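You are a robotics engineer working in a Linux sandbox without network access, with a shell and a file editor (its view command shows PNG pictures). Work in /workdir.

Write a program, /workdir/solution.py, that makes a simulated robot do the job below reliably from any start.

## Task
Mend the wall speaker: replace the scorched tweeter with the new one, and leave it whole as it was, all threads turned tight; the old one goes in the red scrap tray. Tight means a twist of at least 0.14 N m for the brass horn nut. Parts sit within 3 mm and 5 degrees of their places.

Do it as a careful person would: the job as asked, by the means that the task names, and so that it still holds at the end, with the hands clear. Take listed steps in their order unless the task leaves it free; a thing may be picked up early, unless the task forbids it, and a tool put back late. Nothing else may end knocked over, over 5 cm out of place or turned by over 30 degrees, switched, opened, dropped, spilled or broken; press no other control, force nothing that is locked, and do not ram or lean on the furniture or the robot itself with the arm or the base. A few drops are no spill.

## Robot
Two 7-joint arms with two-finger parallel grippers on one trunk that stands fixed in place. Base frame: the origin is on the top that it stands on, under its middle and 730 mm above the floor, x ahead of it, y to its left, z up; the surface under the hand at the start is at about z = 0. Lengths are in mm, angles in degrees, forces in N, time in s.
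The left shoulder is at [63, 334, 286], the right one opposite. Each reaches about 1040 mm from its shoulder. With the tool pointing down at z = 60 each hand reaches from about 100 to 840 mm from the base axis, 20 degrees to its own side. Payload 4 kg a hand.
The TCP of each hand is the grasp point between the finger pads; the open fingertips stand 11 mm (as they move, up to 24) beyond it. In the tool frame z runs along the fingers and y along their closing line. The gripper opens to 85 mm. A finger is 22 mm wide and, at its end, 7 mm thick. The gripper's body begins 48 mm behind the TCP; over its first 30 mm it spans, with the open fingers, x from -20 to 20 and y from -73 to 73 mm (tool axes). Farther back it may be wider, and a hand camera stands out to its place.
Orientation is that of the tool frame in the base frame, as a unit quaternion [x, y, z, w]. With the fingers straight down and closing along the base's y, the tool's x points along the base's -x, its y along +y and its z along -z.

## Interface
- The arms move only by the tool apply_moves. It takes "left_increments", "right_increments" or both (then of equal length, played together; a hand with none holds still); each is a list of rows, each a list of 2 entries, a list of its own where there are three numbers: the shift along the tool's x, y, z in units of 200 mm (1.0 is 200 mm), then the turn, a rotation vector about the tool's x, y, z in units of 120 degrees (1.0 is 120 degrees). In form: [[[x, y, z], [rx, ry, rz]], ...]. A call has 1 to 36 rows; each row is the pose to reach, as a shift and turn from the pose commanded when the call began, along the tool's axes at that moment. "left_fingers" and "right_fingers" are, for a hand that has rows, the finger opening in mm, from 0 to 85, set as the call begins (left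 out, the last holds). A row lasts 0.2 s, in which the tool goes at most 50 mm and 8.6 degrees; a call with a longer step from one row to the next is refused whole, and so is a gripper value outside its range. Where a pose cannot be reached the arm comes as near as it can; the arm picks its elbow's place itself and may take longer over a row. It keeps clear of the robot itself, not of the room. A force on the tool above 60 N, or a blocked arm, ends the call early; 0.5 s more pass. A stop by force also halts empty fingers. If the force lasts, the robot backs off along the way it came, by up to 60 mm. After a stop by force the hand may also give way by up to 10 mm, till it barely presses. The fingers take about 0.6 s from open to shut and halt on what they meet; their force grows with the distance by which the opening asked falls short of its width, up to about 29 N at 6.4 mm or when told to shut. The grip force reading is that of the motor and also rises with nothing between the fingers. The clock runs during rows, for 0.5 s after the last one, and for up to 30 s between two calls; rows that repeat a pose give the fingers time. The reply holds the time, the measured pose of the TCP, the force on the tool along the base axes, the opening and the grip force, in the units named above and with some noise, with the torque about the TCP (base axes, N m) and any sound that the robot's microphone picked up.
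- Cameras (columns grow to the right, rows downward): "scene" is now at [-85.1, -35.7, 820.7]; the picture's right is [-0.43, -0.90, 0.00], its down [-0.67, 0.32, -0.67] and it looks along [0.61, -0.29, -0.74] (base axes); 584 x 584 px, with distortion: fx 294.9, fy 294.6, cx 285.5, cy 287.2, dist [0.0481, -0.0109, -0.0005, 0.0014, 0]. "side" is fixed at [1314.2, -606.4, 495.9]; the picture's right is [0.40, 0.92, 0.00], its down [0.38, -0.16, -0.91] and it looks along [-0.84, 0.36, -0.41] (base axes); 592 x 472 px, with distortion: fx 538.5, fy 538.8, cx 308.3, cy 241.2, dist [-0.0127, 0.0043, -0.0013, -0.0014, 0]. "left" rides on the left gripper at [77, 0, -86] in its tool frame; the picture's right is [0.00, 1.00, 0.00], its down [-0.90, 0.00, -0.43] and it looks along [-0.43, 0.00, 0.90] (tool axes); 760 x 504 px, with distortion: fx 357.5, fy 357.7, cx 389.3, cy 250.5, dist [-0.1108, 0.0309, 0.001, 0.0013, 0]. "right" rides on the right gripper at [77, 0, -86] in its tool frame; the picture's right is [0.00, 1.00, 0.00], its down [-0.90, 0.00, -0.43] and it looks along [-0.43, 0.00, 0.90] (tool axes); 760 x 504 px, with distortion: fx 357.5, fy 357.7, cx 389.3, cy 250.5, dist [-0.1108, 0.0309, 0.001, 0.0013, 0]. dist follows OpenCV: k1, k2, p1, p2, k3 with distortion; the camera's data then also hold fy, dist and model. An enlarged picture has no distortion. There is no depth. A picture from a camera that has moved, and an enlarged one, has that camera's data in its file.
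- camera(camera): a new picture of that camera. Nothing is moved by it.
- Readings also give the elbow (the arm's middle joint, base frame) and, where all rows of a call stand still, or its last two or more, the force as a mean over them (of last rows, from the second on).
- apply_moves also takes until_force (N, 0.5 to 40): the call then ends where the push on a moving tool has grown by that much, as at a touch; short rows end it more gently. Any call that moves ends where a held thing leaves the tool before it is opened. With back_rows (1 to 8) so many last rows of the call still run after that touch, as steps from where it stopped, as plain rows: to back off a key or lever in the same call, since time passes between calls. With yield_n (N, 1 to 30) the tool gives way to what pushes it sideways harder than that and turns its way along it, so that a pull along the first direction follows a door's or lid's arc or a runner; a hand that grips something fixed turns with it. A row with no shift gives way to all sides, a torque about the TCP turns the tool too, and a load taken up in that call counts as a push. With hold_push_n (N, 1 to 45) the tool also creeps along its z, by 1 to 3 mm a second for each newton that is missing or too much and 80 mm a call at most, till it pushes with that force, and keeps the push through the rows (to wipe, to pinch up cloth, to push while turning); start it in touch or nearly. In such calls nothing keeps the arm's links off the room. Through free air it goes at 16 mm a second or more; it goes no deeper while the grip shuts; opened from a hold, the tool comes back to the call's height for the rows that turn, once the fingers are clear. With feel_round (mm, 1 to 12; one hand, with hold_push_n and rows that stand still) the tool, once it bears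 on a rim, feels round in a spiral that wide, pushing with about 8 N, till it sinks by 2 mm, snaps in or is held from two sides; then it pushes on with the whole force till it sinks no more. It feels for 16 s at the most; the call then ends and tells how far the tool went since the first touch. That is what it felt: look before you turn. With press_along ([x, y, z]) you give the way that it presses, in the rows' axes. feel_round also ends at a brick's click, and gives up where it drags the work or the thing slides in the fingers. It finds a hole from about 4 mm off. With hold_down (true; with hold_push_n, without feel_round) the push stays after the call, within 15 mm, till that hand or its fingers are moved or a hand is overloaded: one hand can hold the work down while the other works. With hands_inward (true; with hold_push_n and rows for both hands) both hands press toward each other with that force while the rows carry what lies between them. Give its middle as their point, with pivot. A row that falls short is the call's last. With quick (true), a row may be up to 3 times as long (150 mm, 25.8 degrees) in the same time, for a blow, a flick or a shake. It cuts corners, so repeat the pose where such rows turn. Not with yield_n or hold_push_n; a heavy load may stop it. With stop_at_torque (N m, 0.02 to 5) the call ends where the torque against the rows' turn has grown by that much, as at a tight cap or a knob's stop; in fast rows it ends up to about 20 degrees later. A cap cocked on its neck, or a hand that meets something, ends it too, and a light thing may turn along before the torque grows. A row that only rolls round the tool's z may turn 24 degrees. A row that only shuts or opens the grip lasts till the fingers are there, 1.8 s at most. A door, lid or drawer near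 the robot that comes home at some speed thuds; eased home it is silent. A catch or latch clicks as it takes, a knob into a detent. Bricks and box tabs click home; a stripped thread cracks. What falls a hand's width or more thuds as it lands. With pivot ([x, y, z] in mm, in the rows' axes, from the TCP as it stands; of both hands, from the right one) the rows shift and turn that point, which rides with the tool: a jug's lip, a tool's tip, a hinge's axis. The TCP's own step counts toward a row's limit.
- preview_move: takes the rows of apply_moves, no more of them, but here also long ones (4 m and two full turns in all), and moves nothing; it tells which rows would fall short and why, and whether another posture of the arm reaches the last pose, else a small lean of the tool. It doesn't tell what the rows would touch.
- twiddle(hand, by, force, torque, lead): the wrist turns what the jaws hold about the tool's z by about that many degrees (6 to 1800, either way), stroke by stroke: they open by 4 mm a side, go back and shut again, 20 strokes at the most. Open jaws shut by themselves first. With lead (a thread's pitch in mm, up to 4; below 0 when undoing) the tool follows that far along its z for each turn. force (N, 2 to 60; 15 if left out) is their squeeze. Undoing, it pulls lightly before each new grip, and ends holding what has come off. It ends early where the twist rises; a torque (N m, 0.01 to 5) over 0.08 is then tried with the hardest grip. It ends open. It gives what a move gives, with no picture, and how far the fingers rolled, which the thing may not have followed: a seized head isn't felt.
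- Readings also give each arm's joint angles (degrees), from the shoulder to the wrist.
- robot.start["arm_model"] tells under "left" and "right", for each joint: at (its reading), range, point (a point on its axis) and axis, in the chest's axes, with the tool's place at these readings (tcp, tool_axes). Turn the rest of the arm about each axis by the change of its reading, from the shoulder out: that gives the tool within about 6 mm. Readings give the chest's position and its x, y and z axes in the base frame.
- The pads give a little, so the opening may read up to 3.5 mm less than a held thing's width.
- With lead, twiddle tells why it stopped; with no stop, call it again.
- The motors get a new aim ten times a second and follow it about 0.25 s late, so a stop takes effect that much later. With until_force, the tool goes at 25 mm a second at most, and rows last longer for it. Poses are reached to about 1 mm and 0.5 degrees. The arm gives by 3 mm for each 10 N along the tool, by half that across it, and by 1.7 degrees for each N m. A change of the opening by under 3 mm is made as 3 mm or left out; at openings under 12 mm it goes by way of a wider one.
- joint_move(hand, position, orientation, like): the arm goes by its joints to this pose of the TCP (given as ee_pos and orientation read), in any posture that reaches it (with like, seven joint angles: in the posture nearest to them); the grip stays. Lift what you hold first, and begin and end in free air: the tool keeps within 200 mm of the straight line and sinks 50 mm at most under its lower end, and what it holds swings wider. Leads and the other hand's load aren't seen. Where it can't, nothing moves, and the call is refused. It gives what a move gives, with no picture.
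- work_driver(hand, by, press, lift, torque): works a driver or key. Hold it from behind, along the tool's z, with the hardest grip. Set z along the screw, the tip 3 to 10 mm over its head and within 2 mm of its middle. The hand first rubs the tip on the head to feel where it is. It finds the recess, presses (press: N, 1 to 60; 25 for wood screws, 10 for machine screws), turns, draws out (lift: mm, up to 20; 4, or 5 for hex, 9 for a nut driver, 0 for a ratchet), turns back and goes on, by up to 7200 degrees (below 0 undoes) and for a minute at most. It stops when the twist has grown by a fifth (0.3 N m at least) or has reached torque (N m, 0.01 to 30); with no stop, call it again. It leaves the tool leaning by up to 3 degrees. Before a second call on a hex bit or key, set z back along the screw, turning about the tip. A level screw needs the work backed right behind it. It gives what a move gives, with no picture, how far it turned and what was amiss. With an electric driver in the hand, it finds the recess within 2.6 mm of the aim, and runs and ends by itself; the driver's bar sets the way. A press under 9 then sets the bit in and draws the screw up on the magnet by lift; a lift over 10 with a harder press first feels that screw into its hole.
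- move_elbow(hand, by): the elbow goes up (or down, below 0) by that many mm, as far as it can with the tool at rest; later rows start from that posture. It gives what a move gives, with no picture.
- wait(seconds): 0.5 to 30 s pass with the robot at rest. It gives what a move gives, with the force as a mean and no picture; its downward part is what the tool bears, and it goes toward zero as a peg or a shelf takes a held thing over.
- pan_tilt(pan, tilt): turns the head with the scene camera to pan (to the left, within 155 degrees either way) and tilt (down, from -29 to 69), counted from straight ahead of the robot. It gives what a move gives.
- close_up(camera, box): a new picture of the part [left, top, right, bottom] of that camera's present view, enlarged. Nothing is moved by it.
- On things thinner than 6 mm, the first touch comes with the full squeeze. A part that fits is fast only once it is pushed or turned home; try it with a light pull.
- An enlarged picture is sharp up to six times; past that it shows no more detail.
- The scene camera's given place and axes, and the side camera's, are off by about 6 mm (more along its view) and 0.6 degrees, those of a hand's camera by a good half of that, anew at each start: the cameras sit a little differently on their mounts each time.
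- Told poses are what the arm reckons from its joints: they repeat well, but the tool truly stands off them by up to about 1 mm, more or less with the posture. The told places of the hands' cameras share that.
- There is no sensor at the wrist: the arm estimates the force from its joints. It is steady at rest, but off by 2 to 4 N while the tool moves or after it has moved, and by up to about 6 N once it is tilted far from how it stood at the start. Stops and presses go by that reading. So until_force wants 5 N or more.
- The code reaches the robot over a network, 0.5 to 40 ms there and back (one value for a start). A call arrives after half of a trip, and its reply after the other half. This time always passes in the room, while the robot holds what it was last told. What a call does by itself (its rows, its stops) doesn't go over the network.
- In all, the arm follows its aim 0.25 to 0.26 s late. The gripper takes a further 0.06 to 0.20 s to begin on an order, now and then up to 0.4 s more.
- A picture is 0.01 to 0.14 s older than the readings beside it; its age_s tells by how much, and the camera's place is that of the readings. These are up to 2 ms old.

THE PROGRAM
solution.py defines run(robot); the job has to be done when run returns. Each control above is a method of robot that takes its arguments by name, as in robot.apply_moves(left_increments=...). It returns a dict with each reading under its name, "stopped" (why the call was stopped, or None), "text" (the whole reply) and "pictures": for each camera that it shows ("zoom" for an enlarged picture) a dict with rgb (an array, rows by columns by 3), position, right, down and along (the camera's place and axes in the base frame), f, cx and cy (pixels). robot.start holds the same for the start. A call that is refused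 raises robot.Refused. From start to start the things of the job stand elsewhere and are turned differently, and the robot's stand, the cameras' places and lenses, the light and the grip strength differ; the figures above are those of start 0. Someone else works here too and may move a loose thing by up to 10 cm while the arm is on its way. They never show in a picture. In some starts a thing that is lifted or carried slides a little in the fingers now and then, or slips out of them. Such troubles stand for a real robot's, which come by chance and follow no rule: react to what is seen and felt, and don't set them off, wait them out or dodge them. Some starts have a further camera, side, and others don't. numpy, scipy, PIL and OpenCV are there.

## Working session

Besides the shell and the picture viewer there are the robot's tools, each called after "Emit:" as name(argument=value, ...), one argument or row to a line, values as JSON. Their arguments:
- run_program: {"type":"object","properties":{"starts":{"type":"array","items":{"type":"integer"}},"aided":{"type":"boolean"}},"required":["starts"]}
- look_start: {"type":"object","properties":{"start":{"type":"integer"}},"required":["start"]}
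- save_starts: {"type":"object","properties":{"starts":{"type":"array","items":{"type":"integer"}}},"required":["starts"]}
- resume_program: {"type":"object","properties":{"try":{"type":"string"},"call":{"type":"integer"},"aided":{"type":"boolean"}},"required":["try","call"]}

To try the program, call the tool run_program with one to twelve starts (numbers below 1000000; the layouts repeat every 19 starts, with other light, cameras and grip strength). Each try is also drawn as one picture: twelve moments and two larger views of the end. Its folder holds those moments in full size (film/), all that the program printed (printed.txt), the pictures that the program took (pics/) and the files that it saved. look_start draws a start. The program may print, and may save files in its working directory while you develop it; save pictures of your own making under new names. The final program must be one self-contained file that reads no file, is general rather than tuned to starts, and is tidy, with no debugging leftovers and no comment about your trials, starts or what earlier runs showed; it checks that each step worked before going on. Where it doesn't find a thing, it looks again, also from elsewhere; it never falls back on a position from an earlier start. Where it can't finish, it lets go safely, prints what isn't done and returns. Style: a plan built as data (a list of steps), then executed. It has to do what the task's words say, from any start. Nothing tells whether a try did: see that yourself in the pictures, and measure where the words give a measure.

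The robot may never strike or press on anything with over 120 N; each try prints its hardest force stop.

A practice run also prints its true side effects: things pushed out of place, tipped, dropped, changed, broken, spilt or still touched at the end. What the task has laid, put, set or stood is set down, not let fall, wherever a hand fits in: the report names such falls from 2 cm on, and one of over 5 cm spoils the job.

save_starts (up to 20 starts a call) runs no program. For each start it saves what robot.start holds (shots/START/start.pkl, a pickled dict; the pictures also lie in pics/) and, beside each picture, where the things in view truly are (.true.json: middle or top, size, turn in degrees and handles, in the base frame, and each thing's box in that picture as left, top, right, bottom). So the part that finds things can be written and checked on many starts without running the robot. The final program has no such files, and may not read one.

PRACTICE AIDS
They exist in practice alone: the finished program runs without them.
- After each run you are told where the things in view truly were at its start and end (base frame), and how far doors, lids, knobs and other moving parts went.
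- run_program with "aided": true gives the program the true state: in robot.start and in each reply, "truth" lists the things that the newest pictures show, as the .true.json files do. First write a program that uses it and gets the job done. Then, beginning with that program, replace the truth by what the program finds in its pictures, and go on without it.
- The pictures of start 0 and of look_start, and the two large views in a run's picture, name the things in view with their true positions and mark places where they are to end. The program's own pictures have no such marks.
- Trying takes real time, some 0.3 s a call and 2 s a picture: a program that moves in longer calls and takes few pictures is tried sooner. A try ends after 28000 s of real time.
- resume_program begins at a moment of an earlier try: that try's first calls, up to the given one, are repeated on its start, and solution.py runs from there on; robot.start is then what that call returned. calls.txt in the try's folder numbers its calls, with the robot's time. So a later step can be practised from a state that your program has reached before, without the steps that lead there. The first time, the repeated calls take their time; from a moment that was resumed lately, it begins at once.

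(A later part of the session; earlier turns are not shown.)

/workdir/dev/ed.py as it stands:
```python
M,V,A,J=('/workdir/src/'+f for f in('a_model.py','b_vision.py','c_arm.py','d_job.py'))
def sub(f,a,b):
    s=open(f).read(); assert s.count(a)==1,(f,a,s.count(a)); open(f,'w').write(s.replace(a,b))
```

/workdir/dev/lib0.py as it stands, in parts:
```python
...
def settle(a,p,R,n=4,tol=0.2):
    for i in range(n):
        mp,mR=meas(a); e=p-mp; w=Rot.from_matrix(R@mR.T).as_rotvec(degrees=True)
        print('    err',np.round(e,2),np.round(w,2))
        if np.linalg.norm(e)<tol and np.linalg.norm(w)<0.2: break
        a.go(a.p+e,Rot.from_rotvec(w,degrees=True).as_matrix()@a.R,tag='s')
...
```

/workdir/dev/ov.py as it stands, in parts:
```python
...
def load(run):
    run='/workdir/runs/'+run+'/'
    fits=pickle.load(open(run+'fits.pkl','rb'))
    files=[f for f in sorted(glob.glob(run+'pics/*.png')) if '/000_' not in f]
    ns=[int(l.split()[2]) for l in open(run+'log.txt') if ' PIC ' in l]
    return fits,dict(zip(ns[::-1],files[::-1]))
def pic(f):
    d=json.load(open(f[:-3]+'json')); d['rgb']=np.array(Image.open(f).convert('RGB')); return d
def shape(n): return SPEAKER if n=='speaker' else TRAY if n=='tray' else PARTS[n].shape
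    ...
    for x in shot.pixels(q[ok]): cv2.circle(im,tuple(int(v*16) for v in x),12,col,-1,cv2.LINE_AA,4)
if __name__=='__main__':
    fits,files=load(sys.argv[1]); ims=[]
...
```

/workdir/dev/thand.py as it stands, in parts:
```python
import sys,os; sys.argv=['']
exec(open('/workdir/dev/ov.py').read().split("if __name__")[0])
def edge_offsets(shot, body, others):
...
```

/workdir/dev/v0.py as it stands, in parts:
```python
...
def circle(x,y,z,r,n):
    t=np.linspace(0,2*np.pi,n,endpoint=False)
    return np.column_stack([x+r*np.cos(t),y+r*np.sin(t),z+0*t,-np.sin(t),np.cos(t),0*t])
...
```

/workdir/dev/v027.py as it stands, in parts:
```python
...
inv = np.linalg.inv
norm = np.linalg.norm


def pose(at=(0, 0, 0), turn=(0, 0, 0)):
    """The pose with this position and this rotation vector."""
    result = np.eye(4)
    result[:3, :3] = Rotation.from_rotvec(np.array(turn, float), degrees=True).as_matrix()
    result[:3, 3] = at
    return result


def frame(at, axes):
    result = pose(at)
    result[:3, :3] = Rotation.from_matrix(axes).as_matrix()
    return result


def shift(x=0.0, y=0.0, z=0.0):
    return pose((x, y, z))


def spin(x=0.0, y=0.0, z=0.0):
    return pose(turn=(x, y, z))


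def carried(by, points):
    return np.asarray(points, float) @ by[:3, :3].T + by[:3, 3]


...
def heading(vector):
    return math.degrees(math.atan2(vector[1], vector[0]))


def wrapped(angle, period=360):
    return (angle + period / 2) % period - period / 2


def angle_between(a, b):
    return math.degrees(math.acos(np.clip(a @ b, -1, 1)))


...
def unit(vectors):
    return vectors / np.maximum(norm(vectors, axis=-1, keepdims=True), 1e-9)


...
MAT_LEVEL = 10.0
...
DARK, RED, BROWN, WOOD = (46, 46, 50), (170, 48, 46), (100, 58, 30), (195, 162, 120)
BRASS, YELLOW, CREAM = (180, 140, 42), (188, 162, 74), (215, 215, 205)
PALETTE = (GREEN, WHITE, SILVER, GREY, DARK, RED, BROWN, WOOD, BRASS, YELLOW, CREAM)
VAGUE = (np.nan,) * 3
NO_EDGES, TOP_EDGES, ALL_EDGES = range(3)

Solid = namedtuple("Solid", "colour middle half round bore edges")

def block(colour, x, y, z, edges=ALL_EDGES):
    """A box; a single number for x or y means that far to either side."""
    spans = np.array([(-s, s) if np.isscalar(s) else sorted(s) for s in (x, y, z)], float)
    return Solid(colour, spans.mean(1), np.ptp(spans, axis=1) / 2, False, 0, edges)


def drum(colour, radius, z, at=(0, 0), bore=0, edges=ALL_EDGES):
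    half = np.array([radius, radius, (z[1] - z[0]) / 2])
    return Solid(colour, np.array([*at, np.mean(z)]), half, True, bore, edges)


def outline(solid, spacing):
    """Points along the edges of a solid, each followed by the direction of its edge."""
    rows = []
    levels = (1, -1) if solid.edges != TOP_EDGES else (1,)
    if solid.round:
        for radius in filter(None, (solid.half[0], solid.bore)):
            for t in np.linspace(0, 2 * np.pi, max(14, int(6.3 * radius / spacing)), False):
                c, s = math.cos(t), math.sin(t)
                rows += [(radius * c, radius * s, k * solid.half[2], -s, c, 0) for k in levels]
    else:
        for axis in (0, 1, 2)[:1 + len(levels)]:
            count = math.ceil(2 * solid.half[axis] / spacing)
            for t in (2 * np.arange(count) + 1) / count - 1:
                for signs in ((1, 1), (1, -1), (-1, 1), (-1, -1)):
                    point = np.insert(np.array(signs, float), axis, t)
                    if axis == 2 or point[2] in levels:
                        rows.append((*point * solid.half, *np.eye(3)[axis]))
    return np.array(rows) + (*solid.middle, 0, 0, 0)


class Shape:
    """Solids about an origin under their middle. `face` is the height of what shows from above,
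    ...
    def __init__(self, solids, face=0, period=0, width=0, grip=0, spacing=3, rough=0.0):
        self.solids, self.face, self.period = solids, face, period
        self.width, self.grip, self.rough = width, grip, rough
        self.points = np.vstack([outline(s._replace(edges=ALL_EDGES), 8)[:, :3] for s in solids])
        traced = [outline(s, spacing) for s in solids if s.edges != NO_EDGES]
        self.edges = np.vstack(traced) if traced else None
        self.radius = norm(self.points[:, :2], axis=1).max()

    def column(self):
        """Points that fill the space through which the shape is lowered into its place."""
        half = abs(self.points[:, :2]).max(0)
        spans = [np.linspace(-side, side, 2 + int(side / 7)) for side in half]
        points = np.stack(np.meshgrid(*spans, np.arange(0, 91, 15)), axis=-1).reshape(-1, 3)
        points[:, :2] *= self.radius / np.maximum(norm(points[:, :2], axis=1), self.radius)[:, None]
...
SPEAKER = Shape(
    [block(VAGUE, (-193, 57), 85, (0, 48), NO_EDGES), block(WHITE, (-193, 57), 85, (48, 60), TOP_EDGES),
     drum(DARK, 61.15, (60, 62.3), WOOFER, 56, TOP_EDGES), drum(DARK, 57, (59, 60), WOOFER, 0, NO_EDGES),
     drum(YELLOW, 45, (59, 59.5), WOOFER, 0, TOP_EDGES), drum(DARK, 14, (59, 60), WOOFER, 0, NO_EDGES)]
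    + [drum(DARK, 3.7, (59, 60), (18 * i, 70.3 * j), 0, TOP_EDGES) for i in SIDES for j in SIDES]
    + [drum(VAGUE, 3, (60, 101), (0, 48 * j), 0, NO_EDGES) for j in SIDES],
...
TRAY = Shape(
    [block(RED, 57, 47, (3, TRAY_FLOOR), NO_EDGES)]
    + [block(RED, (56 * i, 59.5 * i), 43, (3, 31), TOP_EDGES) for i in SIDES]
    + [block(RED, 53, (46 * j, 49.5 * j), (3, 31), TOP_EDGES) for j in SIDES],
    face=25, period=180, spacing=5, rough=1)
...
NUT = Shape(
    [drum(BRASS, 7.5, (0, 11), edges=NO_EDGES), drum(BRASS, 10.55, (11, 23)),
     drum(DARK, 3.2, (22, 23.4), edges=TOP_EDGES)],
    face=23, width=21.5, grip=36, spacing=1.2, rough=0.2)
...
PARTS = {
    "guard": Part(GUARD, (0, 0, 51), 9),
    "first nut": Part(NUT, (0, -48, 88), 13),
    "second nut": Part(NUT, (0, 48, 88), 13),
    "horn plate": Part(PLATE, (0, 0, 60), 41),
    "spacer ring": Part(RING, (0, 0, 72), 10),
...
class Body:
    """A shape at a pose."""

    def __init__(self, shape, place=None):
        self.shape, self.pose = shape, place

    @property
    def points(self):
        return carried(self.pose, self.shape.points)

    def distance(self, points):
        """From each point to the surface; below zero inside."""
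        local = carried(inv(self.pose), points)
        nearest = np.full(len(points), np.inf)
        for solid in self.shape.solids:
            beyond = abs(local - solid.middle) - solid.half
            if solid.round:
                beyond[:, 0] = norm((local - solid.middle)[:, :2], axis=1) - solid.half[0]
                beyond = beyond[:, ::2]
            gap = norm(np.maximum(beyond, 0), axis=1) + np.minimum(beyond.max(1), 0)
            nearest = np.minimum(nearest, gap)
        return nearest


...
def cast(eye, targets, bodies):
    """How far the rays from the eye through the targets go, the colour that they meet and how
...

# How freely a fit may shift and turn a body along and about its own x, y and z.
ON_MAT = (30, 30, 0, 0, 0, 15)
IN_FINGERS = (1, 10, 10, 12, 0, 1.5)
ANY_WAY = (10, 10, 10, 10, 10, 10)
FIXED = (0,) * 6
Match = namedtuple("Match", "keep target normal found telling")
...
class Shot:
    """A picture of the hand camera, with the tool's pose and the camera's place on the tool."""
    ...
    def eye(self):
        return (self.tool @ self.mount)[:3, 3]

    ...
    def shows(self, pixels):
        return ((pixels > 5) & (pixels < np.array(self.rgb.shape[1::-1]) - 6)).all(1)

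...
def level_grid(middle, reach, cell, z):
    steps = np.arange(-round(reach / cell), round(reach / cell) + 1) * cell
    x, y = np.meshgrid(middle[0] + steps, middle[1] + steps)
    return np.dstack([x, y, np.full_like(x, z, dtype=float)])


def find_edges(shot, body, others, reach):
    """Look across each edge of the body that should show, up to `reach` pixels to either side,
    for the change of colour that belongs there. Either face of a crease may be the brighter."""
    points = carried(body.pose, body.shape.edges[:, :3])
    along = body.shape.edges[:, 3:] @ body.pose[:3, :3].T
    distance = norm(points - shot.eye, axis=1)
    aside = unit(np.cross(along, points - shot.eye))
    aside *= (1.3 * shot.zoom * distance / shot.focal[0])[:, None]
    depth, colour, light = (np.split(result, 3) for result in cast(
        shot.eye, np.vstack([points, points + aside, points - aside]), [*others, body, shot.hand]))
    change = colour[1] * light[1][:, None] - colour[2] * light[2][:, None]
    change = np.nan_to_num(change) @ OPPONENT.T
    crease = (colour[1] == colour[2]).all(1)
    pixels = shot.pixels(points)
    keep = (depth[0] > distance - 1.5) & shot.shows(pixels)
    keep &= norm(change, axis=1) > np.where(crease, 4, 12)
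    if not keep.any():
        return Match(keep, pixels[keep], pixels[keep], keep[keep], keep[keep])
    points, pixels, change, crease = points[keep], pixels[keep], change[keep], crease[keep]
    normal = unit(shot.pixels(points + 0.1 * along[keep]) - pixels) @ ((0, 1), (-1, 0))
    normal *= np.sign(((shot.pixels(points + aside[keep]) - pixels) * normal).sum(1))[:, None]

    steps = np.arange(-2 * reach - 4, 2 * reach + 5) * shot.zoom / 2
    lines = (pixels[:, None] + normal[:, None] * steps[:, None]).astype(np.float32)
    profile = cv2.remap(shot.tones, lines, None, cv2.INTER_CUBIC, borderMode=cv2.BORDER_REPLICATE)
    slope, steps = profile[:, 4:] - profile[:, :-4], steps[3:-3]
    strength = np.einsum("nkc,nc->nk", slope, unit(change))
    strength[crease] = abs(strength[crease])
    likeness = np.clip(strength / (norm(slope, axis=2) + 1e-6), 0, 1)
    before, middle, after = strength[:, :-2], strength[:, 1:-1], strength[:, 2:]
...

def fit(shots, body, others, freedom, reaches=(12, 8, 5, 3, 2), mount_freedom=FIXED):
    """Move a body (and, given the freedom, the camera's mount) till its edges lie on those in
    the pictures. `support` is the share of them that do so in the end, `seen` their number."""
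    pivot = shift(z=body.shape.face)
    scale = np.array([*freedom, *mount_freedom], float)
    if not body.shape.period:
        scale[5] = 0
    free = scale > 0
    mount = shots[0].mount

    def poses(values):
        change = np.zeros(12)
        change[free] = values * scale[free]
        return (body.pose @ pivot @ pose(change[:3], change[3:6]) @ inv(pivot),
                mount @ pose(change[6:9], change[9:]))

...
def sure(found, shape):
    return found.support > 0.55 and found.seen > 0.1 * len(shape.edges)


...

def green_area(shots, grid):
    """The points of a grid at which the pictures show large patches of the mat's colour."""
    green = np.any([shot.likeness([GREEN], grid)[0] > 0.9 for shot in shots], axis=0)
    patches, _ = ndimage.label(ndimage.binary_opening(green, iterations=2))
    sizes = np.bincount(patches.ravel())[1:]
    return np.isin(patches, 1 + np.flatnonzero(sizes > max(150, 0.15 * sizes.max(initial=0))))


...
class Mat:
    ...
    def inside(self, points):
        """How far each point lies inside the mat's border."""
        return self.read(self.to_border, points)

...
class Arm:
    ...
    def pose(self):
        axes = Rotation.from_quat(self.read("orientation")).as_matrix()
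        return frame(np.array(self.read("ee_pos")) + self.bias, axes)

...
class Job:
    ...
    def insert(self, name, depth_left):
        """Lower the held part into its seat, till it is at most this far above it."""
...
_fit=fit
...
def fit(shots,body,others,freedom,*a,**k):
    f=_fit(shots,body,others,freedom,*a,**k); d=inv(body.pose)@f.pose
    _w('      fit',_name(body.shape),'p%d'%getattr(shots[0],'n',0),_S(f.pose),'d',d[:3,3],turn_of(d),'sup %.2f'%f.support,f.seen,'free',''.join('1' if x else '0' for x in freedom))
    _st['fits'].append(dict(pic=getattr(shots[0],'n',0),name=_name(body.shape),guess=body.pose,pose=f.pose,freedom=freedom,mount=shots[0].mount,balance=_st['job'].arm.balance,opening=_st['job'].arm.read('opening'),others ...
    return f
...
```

View /workdir/pics/ov9.png

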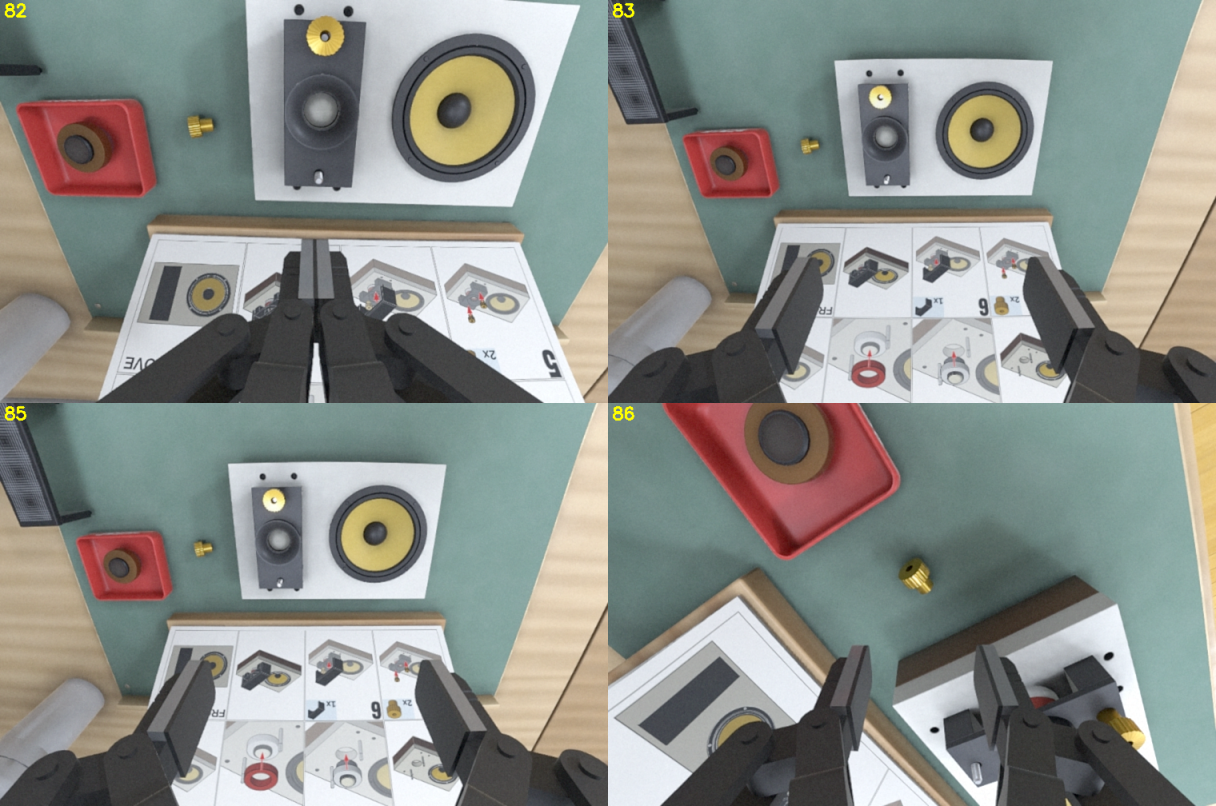

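View /workdir/pics/ov.png

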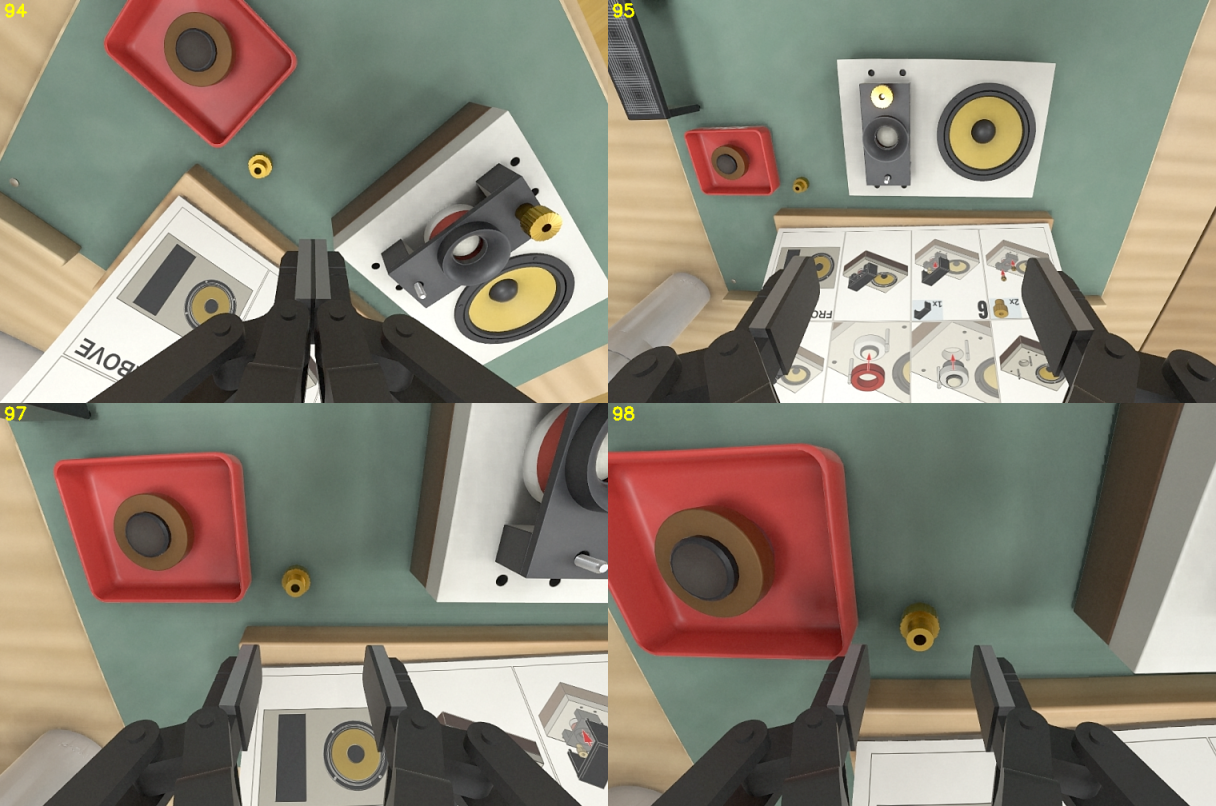

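```bash
cd /workdir && cp -r src src_027 && python - <<'X'
exec(open('dev/ed.py').read())
sub(M,'''    """Points along the edges of a solid, each followed by the direction of its edge."""
    rows = []
    levels = (1, -1) if solid.edges != TOP_EDGES else (1,)
    if solid.round:
        for radius in filter(None, (solid.half[0], solid.bore)):
            for t in np.linspace(0, 2 * np.pi, max(14, int(6.3 * radius / spacing)), False):
                c, s = math.cos(t), math.sin(t)
                rows += [(radius * c, radius * s, k * solid.half[2], -s, c, 0) for k in levels]
    else:
        for axis in (0, 1, 2)[:1 + len(levels)]:
            count = math.ceil(2 * solid.half[axis] / spacing)
            for t in (2 * np.arange(count) + 1) / count - 1:
                for signs in ((1, 1), (1, -1), (-1, 1), (-1, -1)):
                    point = np.insert(np.array(signs, float), axis, t)
                    if axis == 2 or point[2] in levels:
                        rows.append((*point * solid.half, *np.eye(3)[axis]))
    return np.array(rows) + (*solid.middle, 0, 0, 0)
''','''    """Points along the edges of a solid, each followed by the direction of its edge and by the
    normal of the curved wall, for those that are an edge only when seen at a graze."""
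    def along(axis):
        count = math.ceil(2 * solid.half[axis] / spacing)
        return (2 * np.arange(count) + 1) / count - 1

    def around(count):
        return [(math.cos(t), math.sin(t)) for t in np.linspace(0, 2 * np.pi, count, False)]

    rows = []
    levels = (1, -1) if solid.edges != TOP_EDGES else (1,)
    if solid.round:
        for radius in filter(None, (solid.half[0], solid.bore)):
            rows += [(radius * c, radius * s, k * solid.half[2], -s, c, 0, 0, 0, 0)
                     for c, s in around(max(14, int(6.3 * radius / spacing))) for k in levels]
        if solid.edges == ALL_EDGES:
            rows += [(*solid.half * (c, s, t), 0, 0, 1, c, s, 0)
                     for c, s in around(WALL_LINES) for t in along(2)]
    else:
        for axis in (0, 1, 2)[:1 + len(levels)]:
            for t, signs in product(along(axis), product((1.0, -1.0), repeat=2)):
                point = np.insert(signs, axis, t)
                if axis == 2 or point[2] in levels:
                    rows.append((*point * solid.half, *np.eye(3)[axis], 0, 0, 0))
    return np.array(rows) + np.pad(solid.middle, (0, 6))


def sharp(edges):
    return edges[~edges[:, 6:].any(1), :3]
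''')
sub(M,'''NO_EDGES, TOP_EDGES, ALL_EDGES = range(3)
''','''NO_EDGES, TOP_EDGES, ALL_EDGES = range(3)
WALL_LINES = 36
''')
sub(M,"np.vstack([outline(s._replace(edges=ALL_EDGES), 8)[:, :3] for s in solids])","np.vstack([sharp(outline(s._replace(edges=ALL_EDGES), 8)) for s in solids])")
sub(M,'''    [drum(BRASS, 7.5, (0, 11), edges=NO_EDGES), drum(BRASS, 10.55, (11, 23)),
     drum(DARK, 3.2, (22, 23.4), edges=TOP_EDGES)],''','''    [drum(BRASS, 7.5, (0, 11)), drum(BRASS, 10.55, (11, 23)), drum(DARK, 3.2, (-0.4, 23.4))],''')
sub(V,'''    points = carried(body.pose, body.shape.edges[:, :3])
    along = body.shape.edges[:, 3:] @ body.pose[:3, :3].T
    distance''','''    edges = body.shape.edges
    sight = unit(edges[:, :3] - carried(inv(body.pose), shot.eye))
    keep = abs((sight * edges[:, 6:]).sum(1)) <= math.sin(np.pi / WALL_LINES) * norm(sight[:, :2], axis=1)
    points, along = carried(body.pose, edges[keep, :3]), edges[keep, 3:6] @ body.pose[:3, :3].T
    distance''')
sub(V,'''    keep = (depth[0] > distance - 1.5) & shot.shows(pixels)
    keep &= norm(change, axis=1) > np.where(crease, 4, 12)
    if not keep.any():
        return Match(keep, pixels[keep], pixels[keep], keep[keep], keep[keep])
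    points, pixels, change, crease = points[keep], pixels[keep], change[keep], crease[keep]
    normal = unit(shot.pixels(points + 0.1 * along[keep]) - pixels) @ ((0, 1), (-1, 0))
    normal *= np.sign(((shot.pixels(points + aside[keep]) - pixels) * normal).sum(1))[:, None]
''','''    shown = (depth[0] > distance - 1.5) & shot.shows(pixels)
    shown &= norm(change, axis=1) > np.where(crease, 4, 12)
    keep[np.flatnonzero(keep)] = shown
    points, pixels, change, crease = points[shown], pixels[shown], change[shown], crease[shown]
    if not shown.any():
        return Match(keep, pixels, pixels, crease, crease)
    normal = unit(shot.pixels(points + 0.1 * along[shown]) - pixels) @ ((0, 1), (-1, 0))
    normal *= np.sign(((shot.pixels(points + aside[shown]) - pixels) * normal).sum(1))[:, None]
''')
sub(V,'''# How freely a fit may shift and turn a body along and about its own x, y and z.
ON_MAT = (30, 30, 0, 0, 0, 15)
IN_FINGERS = (1, 10, 10, 12, 0, 1.5)''','''# How freely a fit may shift and turn a body along and about its axes x, y and z.
ON_MAT = (30, 30, 0, 0, 0, 15)
IN_FINGERS = (10, 1, 10, 0, 12, 1.5)''')
sub(V,'''def fit(shots, body, others, freedom, reaches=(12, 8, 5, 3, 2), mount_freedom=FIXED):''','''def fit(shots, body, others, freedom, reaches=(12, 8, 5, 3, 2), axes=np.eye(4), mount_freedom=FIXED):''')
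sub(V,'''    pivot = shift(z=body.shape.face)
    scale = np.array([*freedom, *mount_freedom], float)
    if not body.shape.period:
        scale[5] = 0
    free''','''    pivot = frame(carried(body.pose, (0, 0, body.shape.face)), axes[:3, :3])
    spindle = np.zeros(3) if body.shape.period else body.pose[:3, 2] @ axes[:3, :3]
    scale = np.array([*freedom, *mount_freedom], float)
    free''')
sub(V,'''        return (body.pose @ pivot @ pose(change[:3], change[3:6]) @ inv(pivot),
                mount''','''        change[3:6] -= (change[3:6] @ spindle) * spindle
        return (pivot @ pose(change[:3], change[3:6]) @ inv(pivot) @ body.pose,
                mount''')
sub(V,"found.seen > 0.1 * len(shape.edges)","found.seen > 0.1 * len(sharp(shape.edges))")
sub(V,'''def green_area(shots, grid):''','''def oddness(shot, shape, others):
    """A function of points: how much more the picture looks like the shape there than like what
    is known to be there, from -1 to 1; nought where it cannot tell."""
    step = 2
    columns, rows = (np.arange(0, size, step) for size in shot.rgb.shape[1::-1])
    slopes = (np.dstack(np.meshgrid(columns, rows)) - shot.centre) / shot.focal
    rays = cv2.undistortPoints(slopes.reshape(-1, 1, 2), np.eye(3), shot.lens).reshape(slopes.shape)
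    grid = carried(shot.tool @ shot.mount, np.pad(rays, ((0, 0), (0, 0), (0, 1)), constant_values=1))
    depth, known, _ = cast(shot.eye, grid.reshape(-1, 3), [*others, shot.hand])
    depth, known = depth.reshape(grid.shape[:2]), known.reshape(grid.shape)
    likeness = dict(zip(PALETTE, shot.likeness(PALETTE, grid)))
    own = np.max([likeness[solid.colour] for solid in shape.solids if solid.colour in PALETTE], axis=0)
    usual = np.sum([likeness[colour] * (known == colour).all(2) for colour in PALETTE], axis=0)
    usual = np.maximum(usual, likeness[WOOD] * np.isinf(depth))
    chart = np.where(np.isnan(known[..., 0]), 0.3 * (2 * own - 1), own - usual)
    chart = cv2.GaussianBlur(cv2.dilate(chart.astype(np.float32), np.ones((2, 2))), (0, 0), 0.7)

    def read(points):
        pixels = shot.pixels(points)
        shown = shot.shows(pixels)
        cell = tuple((pixels[:, ::-1] * shown[:, None] / step + 0.75).astype(int).T)
        return chart[cell] * (shown & (norm(points - shot.eye, axis=1) < depth[cell] + 3))

    return read


def sightings(shots, shape, others, around, reach):
    """Poses, turned any way, at which the shape would fill something odd in all the pictures."""
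    charts = [oddness(shot, shape, others) for shot in shots]
    random = np.random.default_rng(0)
    points = random.permutation(shape.points)[:120] - shape.middle

    def score(places, turns):
        corners = (points @ turns.transpose(0, 2, 1) + places[:, None]).reshape(-1, 3)
        marks = np.mean([read(corners) for read in charts], axis=0) - (corners[:, 2] < -3)
        return marks.reshape(len(places), -1).mean(1)

    space = np.vstack([level_grid(around, reach, 4, z).reshape(-1, 3) for z in range(5, 125, 6)])
    space = space[np.min([read(space) for read in charts], axis=0) > 0.4]
    if not len(space):
        return []
    count = 6000
    turns = Rotation.from_rotvec(random.normal(size=(count, 3)) * 99).as_matrix()
    rests = np.array(shape.rests)[random.integers(len(shape.rests), size=count), :3, :3]
    turns[::2] = (Rotation.from_rotvec(random.uniform(size=(count, 1)) * (0, 0, 2 * np.pi)).as_matrix() @ rests)[::2]
    places = random.choice(space, count) - 0.7 * np.einsum("nij,nj->ni", turns, random.choice(points, count))
    best = np.argsort(-score(places, turns))[:60]
    places, turns = places[best], turns[best]
    for spread in np.geomspace(0.25, 0.03, 10):
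        moves = random.normal(size=(2, 60, 24, 3)) * spread * np.linspace(0, 1, 24)[:, None]
        places = (places[:, None] + moves[0] * shape.radius).reshape(-1, 3)
        turns = Rotation.from_rotvec(moves[1].reshape(-1, 3)).as_matrix() @ turns.repeat(24, 0)
        scores = score(places, turns)
        best = 24 * np.arange(60) + scores.reshape(60, 24).argmax(1)
        places, turns, scores = places[best], turns[best], scores[best]
    found = []
    for k in np.argsort(-scores):
        body = Body(shape, frame(places[k], turns[k]) @ shift(*-shape.middle))
        if scores[k] > max(0.2, scores.max() - 0.25) and not any(body.is_at(other, 6, 25) for other in found):
            found.append(body.pose)
    return found[:10]


def green_area(shots, grid):''')
sub(M,'''        self.radius = norm(self.points[:, :2], axis=1).max()
''','''        self.radius = norm(self.points[:, :2], axis=1).max()
        self.middle = (self.points.min(0) + self.points.max(0)) / 2
        self.half = self.points.max(0) - self.middle
        turns = [spin(y=roll) if period else spin(x=roll) for roll in (0, 90, -90, 180)]
        self.rests = [shift(*-carried(turn, self.middle)[:2], -carried(turn, self.points)[:, 2].min()) @ turn
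                      for turn in turns]
''')
sub(M,'''    def distance(self, points):
        """From each point to the surface; below zero inside."""''','''    @property
    def middle(self):
        return carried(self.pose, self.shape.middle)

    def is_at(self, place, distance, angle):
        """Whether the body lies within this distance and this angle of a pose."""
        error = inv(place) @ self.pose
        return (norm(carried(error, self.shape.middle) - self.shape.middle) < distance
                and angle_between(error[:3, 2], UP) < angle
                and (not self.shape.period or abs(wrapped(heading(error[:3, 0]), self.shape.period)) < angle))

    def distance(self, points):
        """From each point to the surface; below zero inside."""''')
sub(M,'''norm = np.linalg.norm
''','''norm = np.linalg.norm
UP = np.array([0, 0, 1.0])
''')
X
cat > dev/ts.py <<'X'
# ts.py run statefile name pic,pic : general finder offline
import sys,time
exec(open('/workdir/dev/ov.py').read().split("if __name__")[0])
np.set_printoptions(suppress=True,precision=1,linewidth=200)
def scene(run,state,name):
    d=pickle.load(open(glob.glob(f'/workdir/runs/{run}/{state}*.pkl')[0],'rb'))
    others=[Body(SPEAKER,d['speaker']),Body(TRAY,d['tray'])]+[Body(PARTS[n].shape,p) for n,p in d['parts'].items() if n!=name and p is not None]
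    others+=[Body(Shape([block(VAGUE,h[0],h[1],(-1,0),NO_EDGES)]),p) for h,p in d['mat']['clutter']]
    return d,others
def openings(run):
    o=85;r={}
    for l in open(f'/workdir/runs/{run}/log.txt'):
        w=l.split()
        if ' PIC ' in l: r[int(w[2])]=o
        elif ' F [' in l: o=float(l.split('] o')[1].split()[0])
    return r
def test(run,state,name,ns,reach=250):
    fits,files=load(run); d,others=scene(run,state,name); op=openings(run); sh=PARTS[name].shape
    shots=[Shot(pic(files[n]),d['arm']['mount'],d['arm']['balance'],op[n]) for n in ns]
    around=d['parts'][name] if d['parts'][name] is not None else d['speaker']
    t=time.time(); gs=sightings(shots,sh,others,around[:3,3],reach); t1=time.time()
    res=[]
    for g in gs:
        f=fit(shots,Body(sh,g),others,ANY_WAY); res.append(f)
        S=inv(d['speaker']); b=Body(sh,f.pose)
        print('  guess',carried(S,Body(sh,g).middle),'tilt %3.0f'%angle_between(g[:3,2],UP),'-> ',carried(S,b.middle),'tilt %3.0f low %.1f'%(angle_between(f.pose[:3,2],UP),b.points[:,2].min()),'sup %.2f'%f.support,f.seen)
    print('time %.1f %.1f'%(t1-t,time.time()-t1))
    ims=[]
    best=max(res,key=lambda f:f.seen*f.support) if res else None
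    for n,shot in zip(ns,shots):
        im=np.ascontiguousarray((255*(pic(files[n])['rgb'][:,:,::-1]/255.)**.75).astype(np.uint8))
        rd=oddness(shot,sh,others); ch=[c.cell_contents for c in rd.__closure__ if getattr(c.cell_contents,'dtype',None)==np.float32][0]
        ch=cv2.cvtColor(cv2.resize((127+127*ch).clip(0,255).astype(np.uint8),im.shape[1::-1]),cv2.COLOR_GRAY2BGR)
        crop=im*0
        if best:
            b=Body(sh,best.pose); px=shot.pixels(b.points); c=px.mean(0); k=min(8,380/np.ptp(px,axis=0).max())
            crop=cv2.warpAffine(im,np.array([[k,0,380-k*c[0]],[0,k,252-k*c[1]]]),im.shape[1::-1],flags=cv2.INTER_CUBIC)
            m=find_edges(shot,b,others,2); q=shot.pixels(carried(b.pose,sh.edges[m.keep,:3]))
            ok=m.found&(norm(q-m.target,axis=1)<1.5*shot.zoom)
            for x,o,te in zip((q-c)*k+(380,252),ok,m.telling): cv2.circle(crop,tuple(int(v) for v in x),3 if te else 2,((0,255,0) if o else (0,0,255)) if te else (255,200,0),-1)
        ims.append(cv2.resize(np.hstack([im,ch,crop]),None,fx=.55,fy=.55,interpolation=cv2.INTER_AREA))
    return np.vstack(ims)
if __name__=='__main__':
    a=sys.argv[1:]; out=[]
    while a:
        print(a[:4]); out.append(test(a[0],a[1],a[2].replace('_',' '),list(map(int,a[3].split(','))))); a=a[4:]
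    cv2.imwrite('/workdir/pics/ov.png',np.vstack(out))
X
python dev/ts.py 027_start9 rec_13_c326 second_nut 82,86 027_start14 rec_13_c359 second_nut 94,97
```

```text
['027_start9', 'rec_13_c326', 'second_nut', '82,86']
  guess [135.6 258.6  72.7] tilt  54 ->  [138.9 258.1  78.6] tilt  81 low 78.1 sup 0.06 10
  guess [135.8 264.7  66. ] tilt  53 ->  [139.3 262.6  70.6] tilt  53 low 67.8 sup 0.05 10
  guess [135.2 256.9  71.6] tilt 137 ->  [142.5 252.5  71.3] tilt 140 low 65.7 sup 0.05 10
  guess [137.7 264.9  66. ] tilt 143 ->  [137.8 263.3  59.5] tilt 165 low 55.7 sup 0.03 5
  guess [136.3 265.1  65.3] tilt 118 ->  [148.9 260.5  65.3] tilt  83 low 64.7 sup 0.13 31
  guess [135.1 248.1  67.8] tilt 145 ->  [135.1 247.6  67.1] tilt 144 low 61.7 sup 0.00 0
  guess [137.5 266.3  67.4] tilt  79 ->  [134.4 272.8  64.7] tilt  83 low 64.3 sup 0.04 6
  guess [137.2 256.6  70. ] tilt  69 ->  [141.3 252.1  72.2] tilt  70 low 71.3 sup 0.01 1
  guess [134.8 254.6  72.3] tilt  80 ->  [135.3 247.   78. ] tilt  73 low 77.5 sup 0.08 12
  guess [135.3 252.4  73.9] tilt  48 ->  [131.4 253.   88.3] tilt 112 low 84.2 sup 0.03 5
time 2.3 1.8
['027_start14', 'rec_13_c359', 'second_nut', '94,97']
  guess [145.8 213.   94.3] tilt  61 ->  [146.4 213.9  93.1] tilt  61 low 90.9 sup 0.00 0
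  guess [146.9 212.8  93.4] tilt 136 ->  [148.1 209.4  81.1] tilt 133 low 75.6 sup 0.00 0
  guess [146.4 224.6  85.7] tilt  64 ->  [149.1 212.4 121. ] tilt 152 low 115.9 sup 0.08 14
  guess [145.3 221.9  87.5] tilt 133 ->  [149.  194.3 109.3] tilt 121 low 104.6 sup 0.08 12
  guess [146.8 231.6  79.6] tilt  61 ->  [154.  235.6  80.9] tilt  65 low 79.4 sup 0.08 15
  guess [144.7 229.2  81.7] tilt 133 ->  [150.1 412.3 -41.3] tilt  81 low -41.7 sup 0.12 32
  guess [147.1 219.9  90.7] tilt 116 ->  [139.8 255.7  66.2] tilt  99 low 63.9 sup 0.03 7
  guess [146.6 240.9  73.1] tilt  62 ->  [149.  246.6  95.3] tilt 145 low 89.8 sup 0.14 27
  guess [147.  238.6  75.3] tilt 139 ->  [146.  243.9  74.2] tilt 103 low 71.3 sup 0.03 5
  guess [144.3 247.2  68.5] tilt  66 ->  [142.8 266.7  56.2] tilt  65 low 54.6 sup 0.03 5
time 2.3 1.8
```

View /workdir/pics/ov.png

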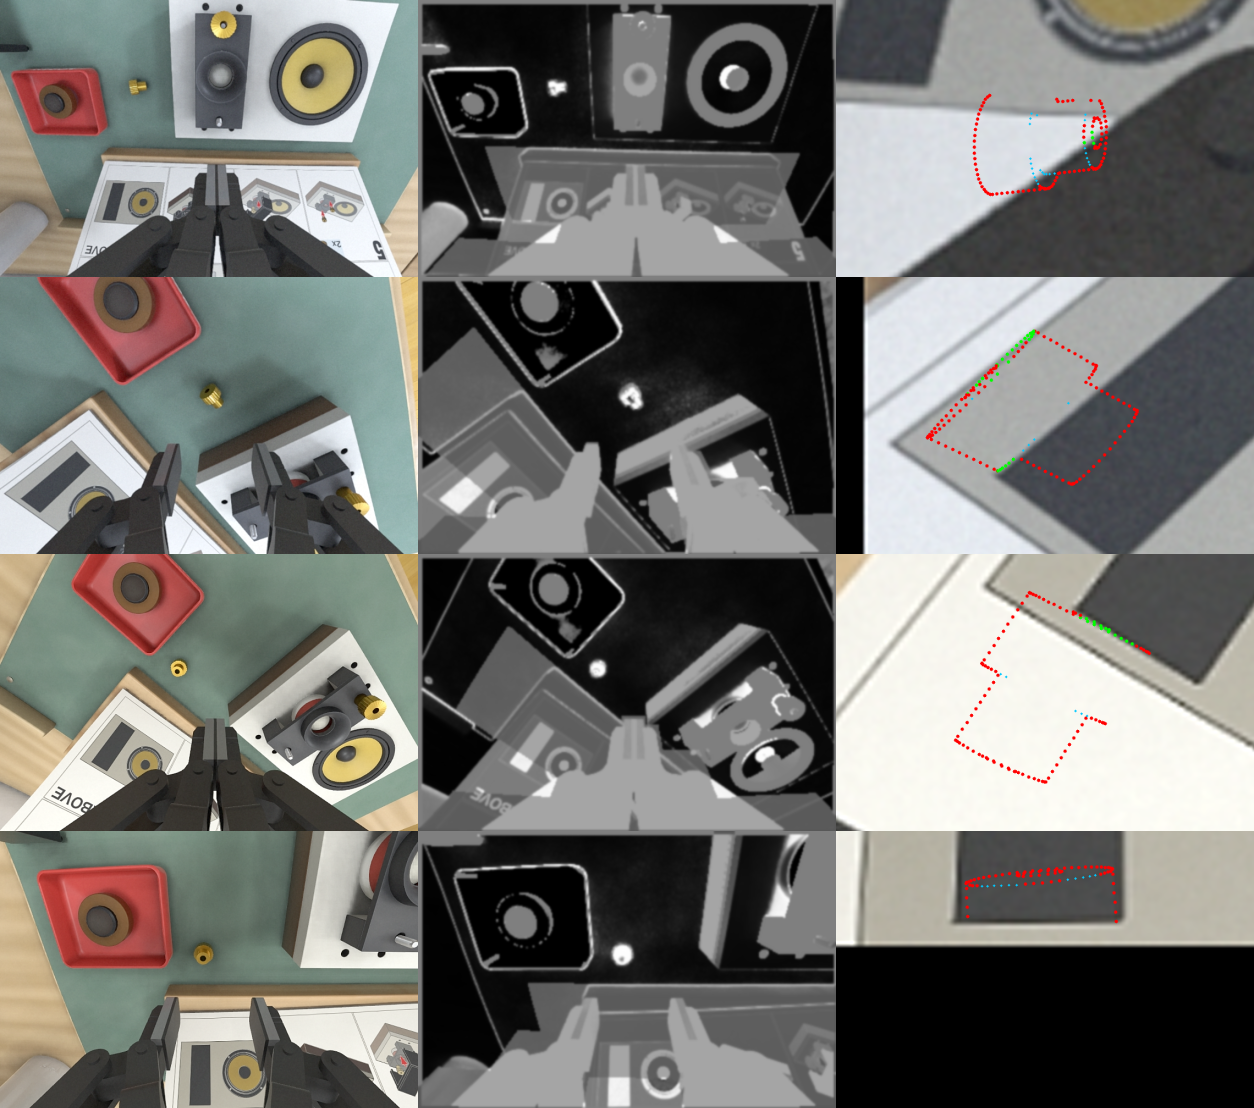

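```bash
cd /workdir && python - <<'X'
exec(open('dev/ed.py').read())
sub(V,'''    own = np.max([likeness[solid.colour] for solid in shape.solids if solid.colour in PALETTE], axis=0)
''','''    own = np.max([likeness[colour] for colour in shape.colours], axis=0)
''')
sub(V,'''    chart = np.where(np.isnan(known[..., 0]), 0.3 * (2 * own - 1), own - usual)
''','''    chart = own - usual + 0.4 * (1 - own) * (1 - usual)
    chart = np.where(np.isnan(known[..., 0]), 0.3 * (2 * own - 1), chart)
''')
sub(M,'''        self.middle = (self''','''        bulk = max(solid.half.prod() for solid in solids)
        self.colours = {solid.colour for solid in solids if solid.half.prod() > bulk / 4}
        self.middle = (self''')
s=open(V).read()
a=s.index('def sightings'); b=s.index('def green_area')
s=s[:a]+'''def settle(shape, charts, space):
    """The poses, turned any way, at which the shape best fills what is odd in the charts: random
    ones about these points, the best of which are then improved by ever smaller random steps."""
    random = np.random.default_rng(0)
    points = random.permutation(shape.points)[:120] - shape.middle
    draws, kept, steps = 3000, 50, 24

    def score(places, turns):
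        corners = (points @ turns.transpose(0, 2, 1) + places[:, None]).reshape(-1, 3)
        marks = np.mean([read(corners) for read in charts], axis=0) - (corners[:, 2] < -3)
        return marks.reshape(len(places), -1).mean(1)

    def turned(vectors):
        return Rotation.from_rotvec(vectors.reshape(-1, 3)).as_matrix()

    rests = random.choice(np.array(shape.rests)[:, :3, :3], draws)
    turns = np.vstack([turned(random.uniform(0, 2 * np.pi, (draws, 1)) * UP) @ rests,
                       Rotation.from_quat(random.normal(size=(draws, 4))).as_matrix()])
    places = random.choice(space, 2 * draws)
    places -= 0.7 * np.einsum("nij,nj->ni", turns, random.choice(points, 2 * draws))
    best = np.argsort(-score(places, turns))[:kept]
    for spread in np.geomspace(0.25, 0.03, 10):
        moves = random.normal(size=(2, kept, steps, 3)) * np.linspace(0, spread, steps)[:, None]
        places = places[best].repeat(steps, 0) + moves[0].reshape(-1, 3) * shape.radius
        turns = turned(moves[1]) @ turns[best].repeat(steps, 0)
        scores = score(places, turns)
        best = steps * np.arange(kept) + scores.reshape(kept, steps).argmax(1)
    found = []
    for k in best[np.argsort(-scores[best])]:
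        body = Body(shape, frame(places[k], turns[k]) @ shift(*-shape.middle))
        if scores[k] > max(0.15, scores.max() - 0.3) and not any(body.is_at(other, 6, 25) for other in found):
            found.append(body.pose)
    return found[:10]


def sightings(shots, shape, others, around, reach):
    """Fits of the shape, turned any way, to one odd thing after another near a point."""
    charts = [oddness(shot, shape, others) for shot in shots]
    space = np.vstack([level_grid(around, reach, 4, z).reshape(-1, 3) for z in range(5, 125, 6)])
    space = space[np.min([read(space) for read in charts], axis=0) > 0.45]
    height = np.min([space[:, 2] - MAT_LEVEL] + [body.distance(space) for body in others], axis=0)
    space = space[height < 2 * shape.half.min()]
    for _ in range(4):
        guesses = settle(shape, charts, space) if len(space) else []
        if not guesses:
            return
        fits = [fit(shots, Body(shape, guess), others, ANY_WAY) for guess in guesses]
        yield max(fits, key=lambda found: found.seen * found.support)
        space = space[Body(shape, guesses[0]).distance(space) > 12]


'''+s[b:]
open(V,'w').write(s)
f='dev/ts.py'
sub(f,'''    t=time.time(); gs=sightings(shots,sh,others,around[:3,3],reach); t1=time.time()
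    res=[]
    for g in gs:
        f=fit(shots,Body(sh,g),others,ANY_WAY); res.append(f)
''','''    t=t1=time.time(); del LOG[:]
    for f in sightings(shots,sh,others,around[:3,3],reach):
        if sure(f,sh): break
    res=[f for g,f in LOG]
    for g,f in sorted(LOG,key=lambda x:-x[1].seen*x[1].support)[:5]:
''')
sub(f,'def scene(','''LOG=[];_fit=fit
def fit(shots,body,*a,**k):
    f=_fit(shots,body,*a,**k); LOG.append((body.pose,f)); return f
def scene(''')
X
python dev/ts.py 027_start9 rec_13_c326 second_nut 82,86 027_start14 rec_13_c359 second_nut 94,97
```

```text
['027_start9', 'rec_13_c326', 'second_nut', '82,86']
  guess [120.1  28.8   0.2] tilt   4 ->  [121.7  27.6   2.9] tilt  14 low -0.1 sup 0.65 134
  guess [120.2  26.9   7.8] tilt 169 ->  [121.4  26.5  13.2] tilt 170 low 10.1 sup 0.44 91
  guess [119.6  25.1  14.1] tilt 169 ->  [121.3  26.6  12.9] tilt 170 low 9.8 sup 0.44 90
  guess [119.6  27.3   7.3] tilt   7 ->  [121.6  28.1   3.7] tilt  14 low 0.8 sup 0.45 83
time 0.0 2.9
['027_start14', 'rec_13_c359', 'second_nut', '94,97']
  guess [145.5  94.1   1.7] tilt 159 ->  [146.   90.7  12.5] tilt 177 low 10.4 sup 0.88 178
  guess [144.8  93.6   1.4] tilt  20 ->  [145.8  94.7   2.3] tilt  21 low -1.1 sup 0.84 179
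  guess [145.5  89.8  10.8] tilt 155 ->  [146.1  90.6  13. ] tilt 160 low 8.5 sup 0.85 174
  guess [146.5  87.4  18.7] tilt  19 ->  [145.8  94.6   2.5] tilt  21 low -0.9 sup 0.83 170
  guess [145.1  91.3   8.7] tilt  21 ->  [145.8  94.5   2.7] tilt  21 low -0.7 sup 0.82 169
time 0.0 2.9
```

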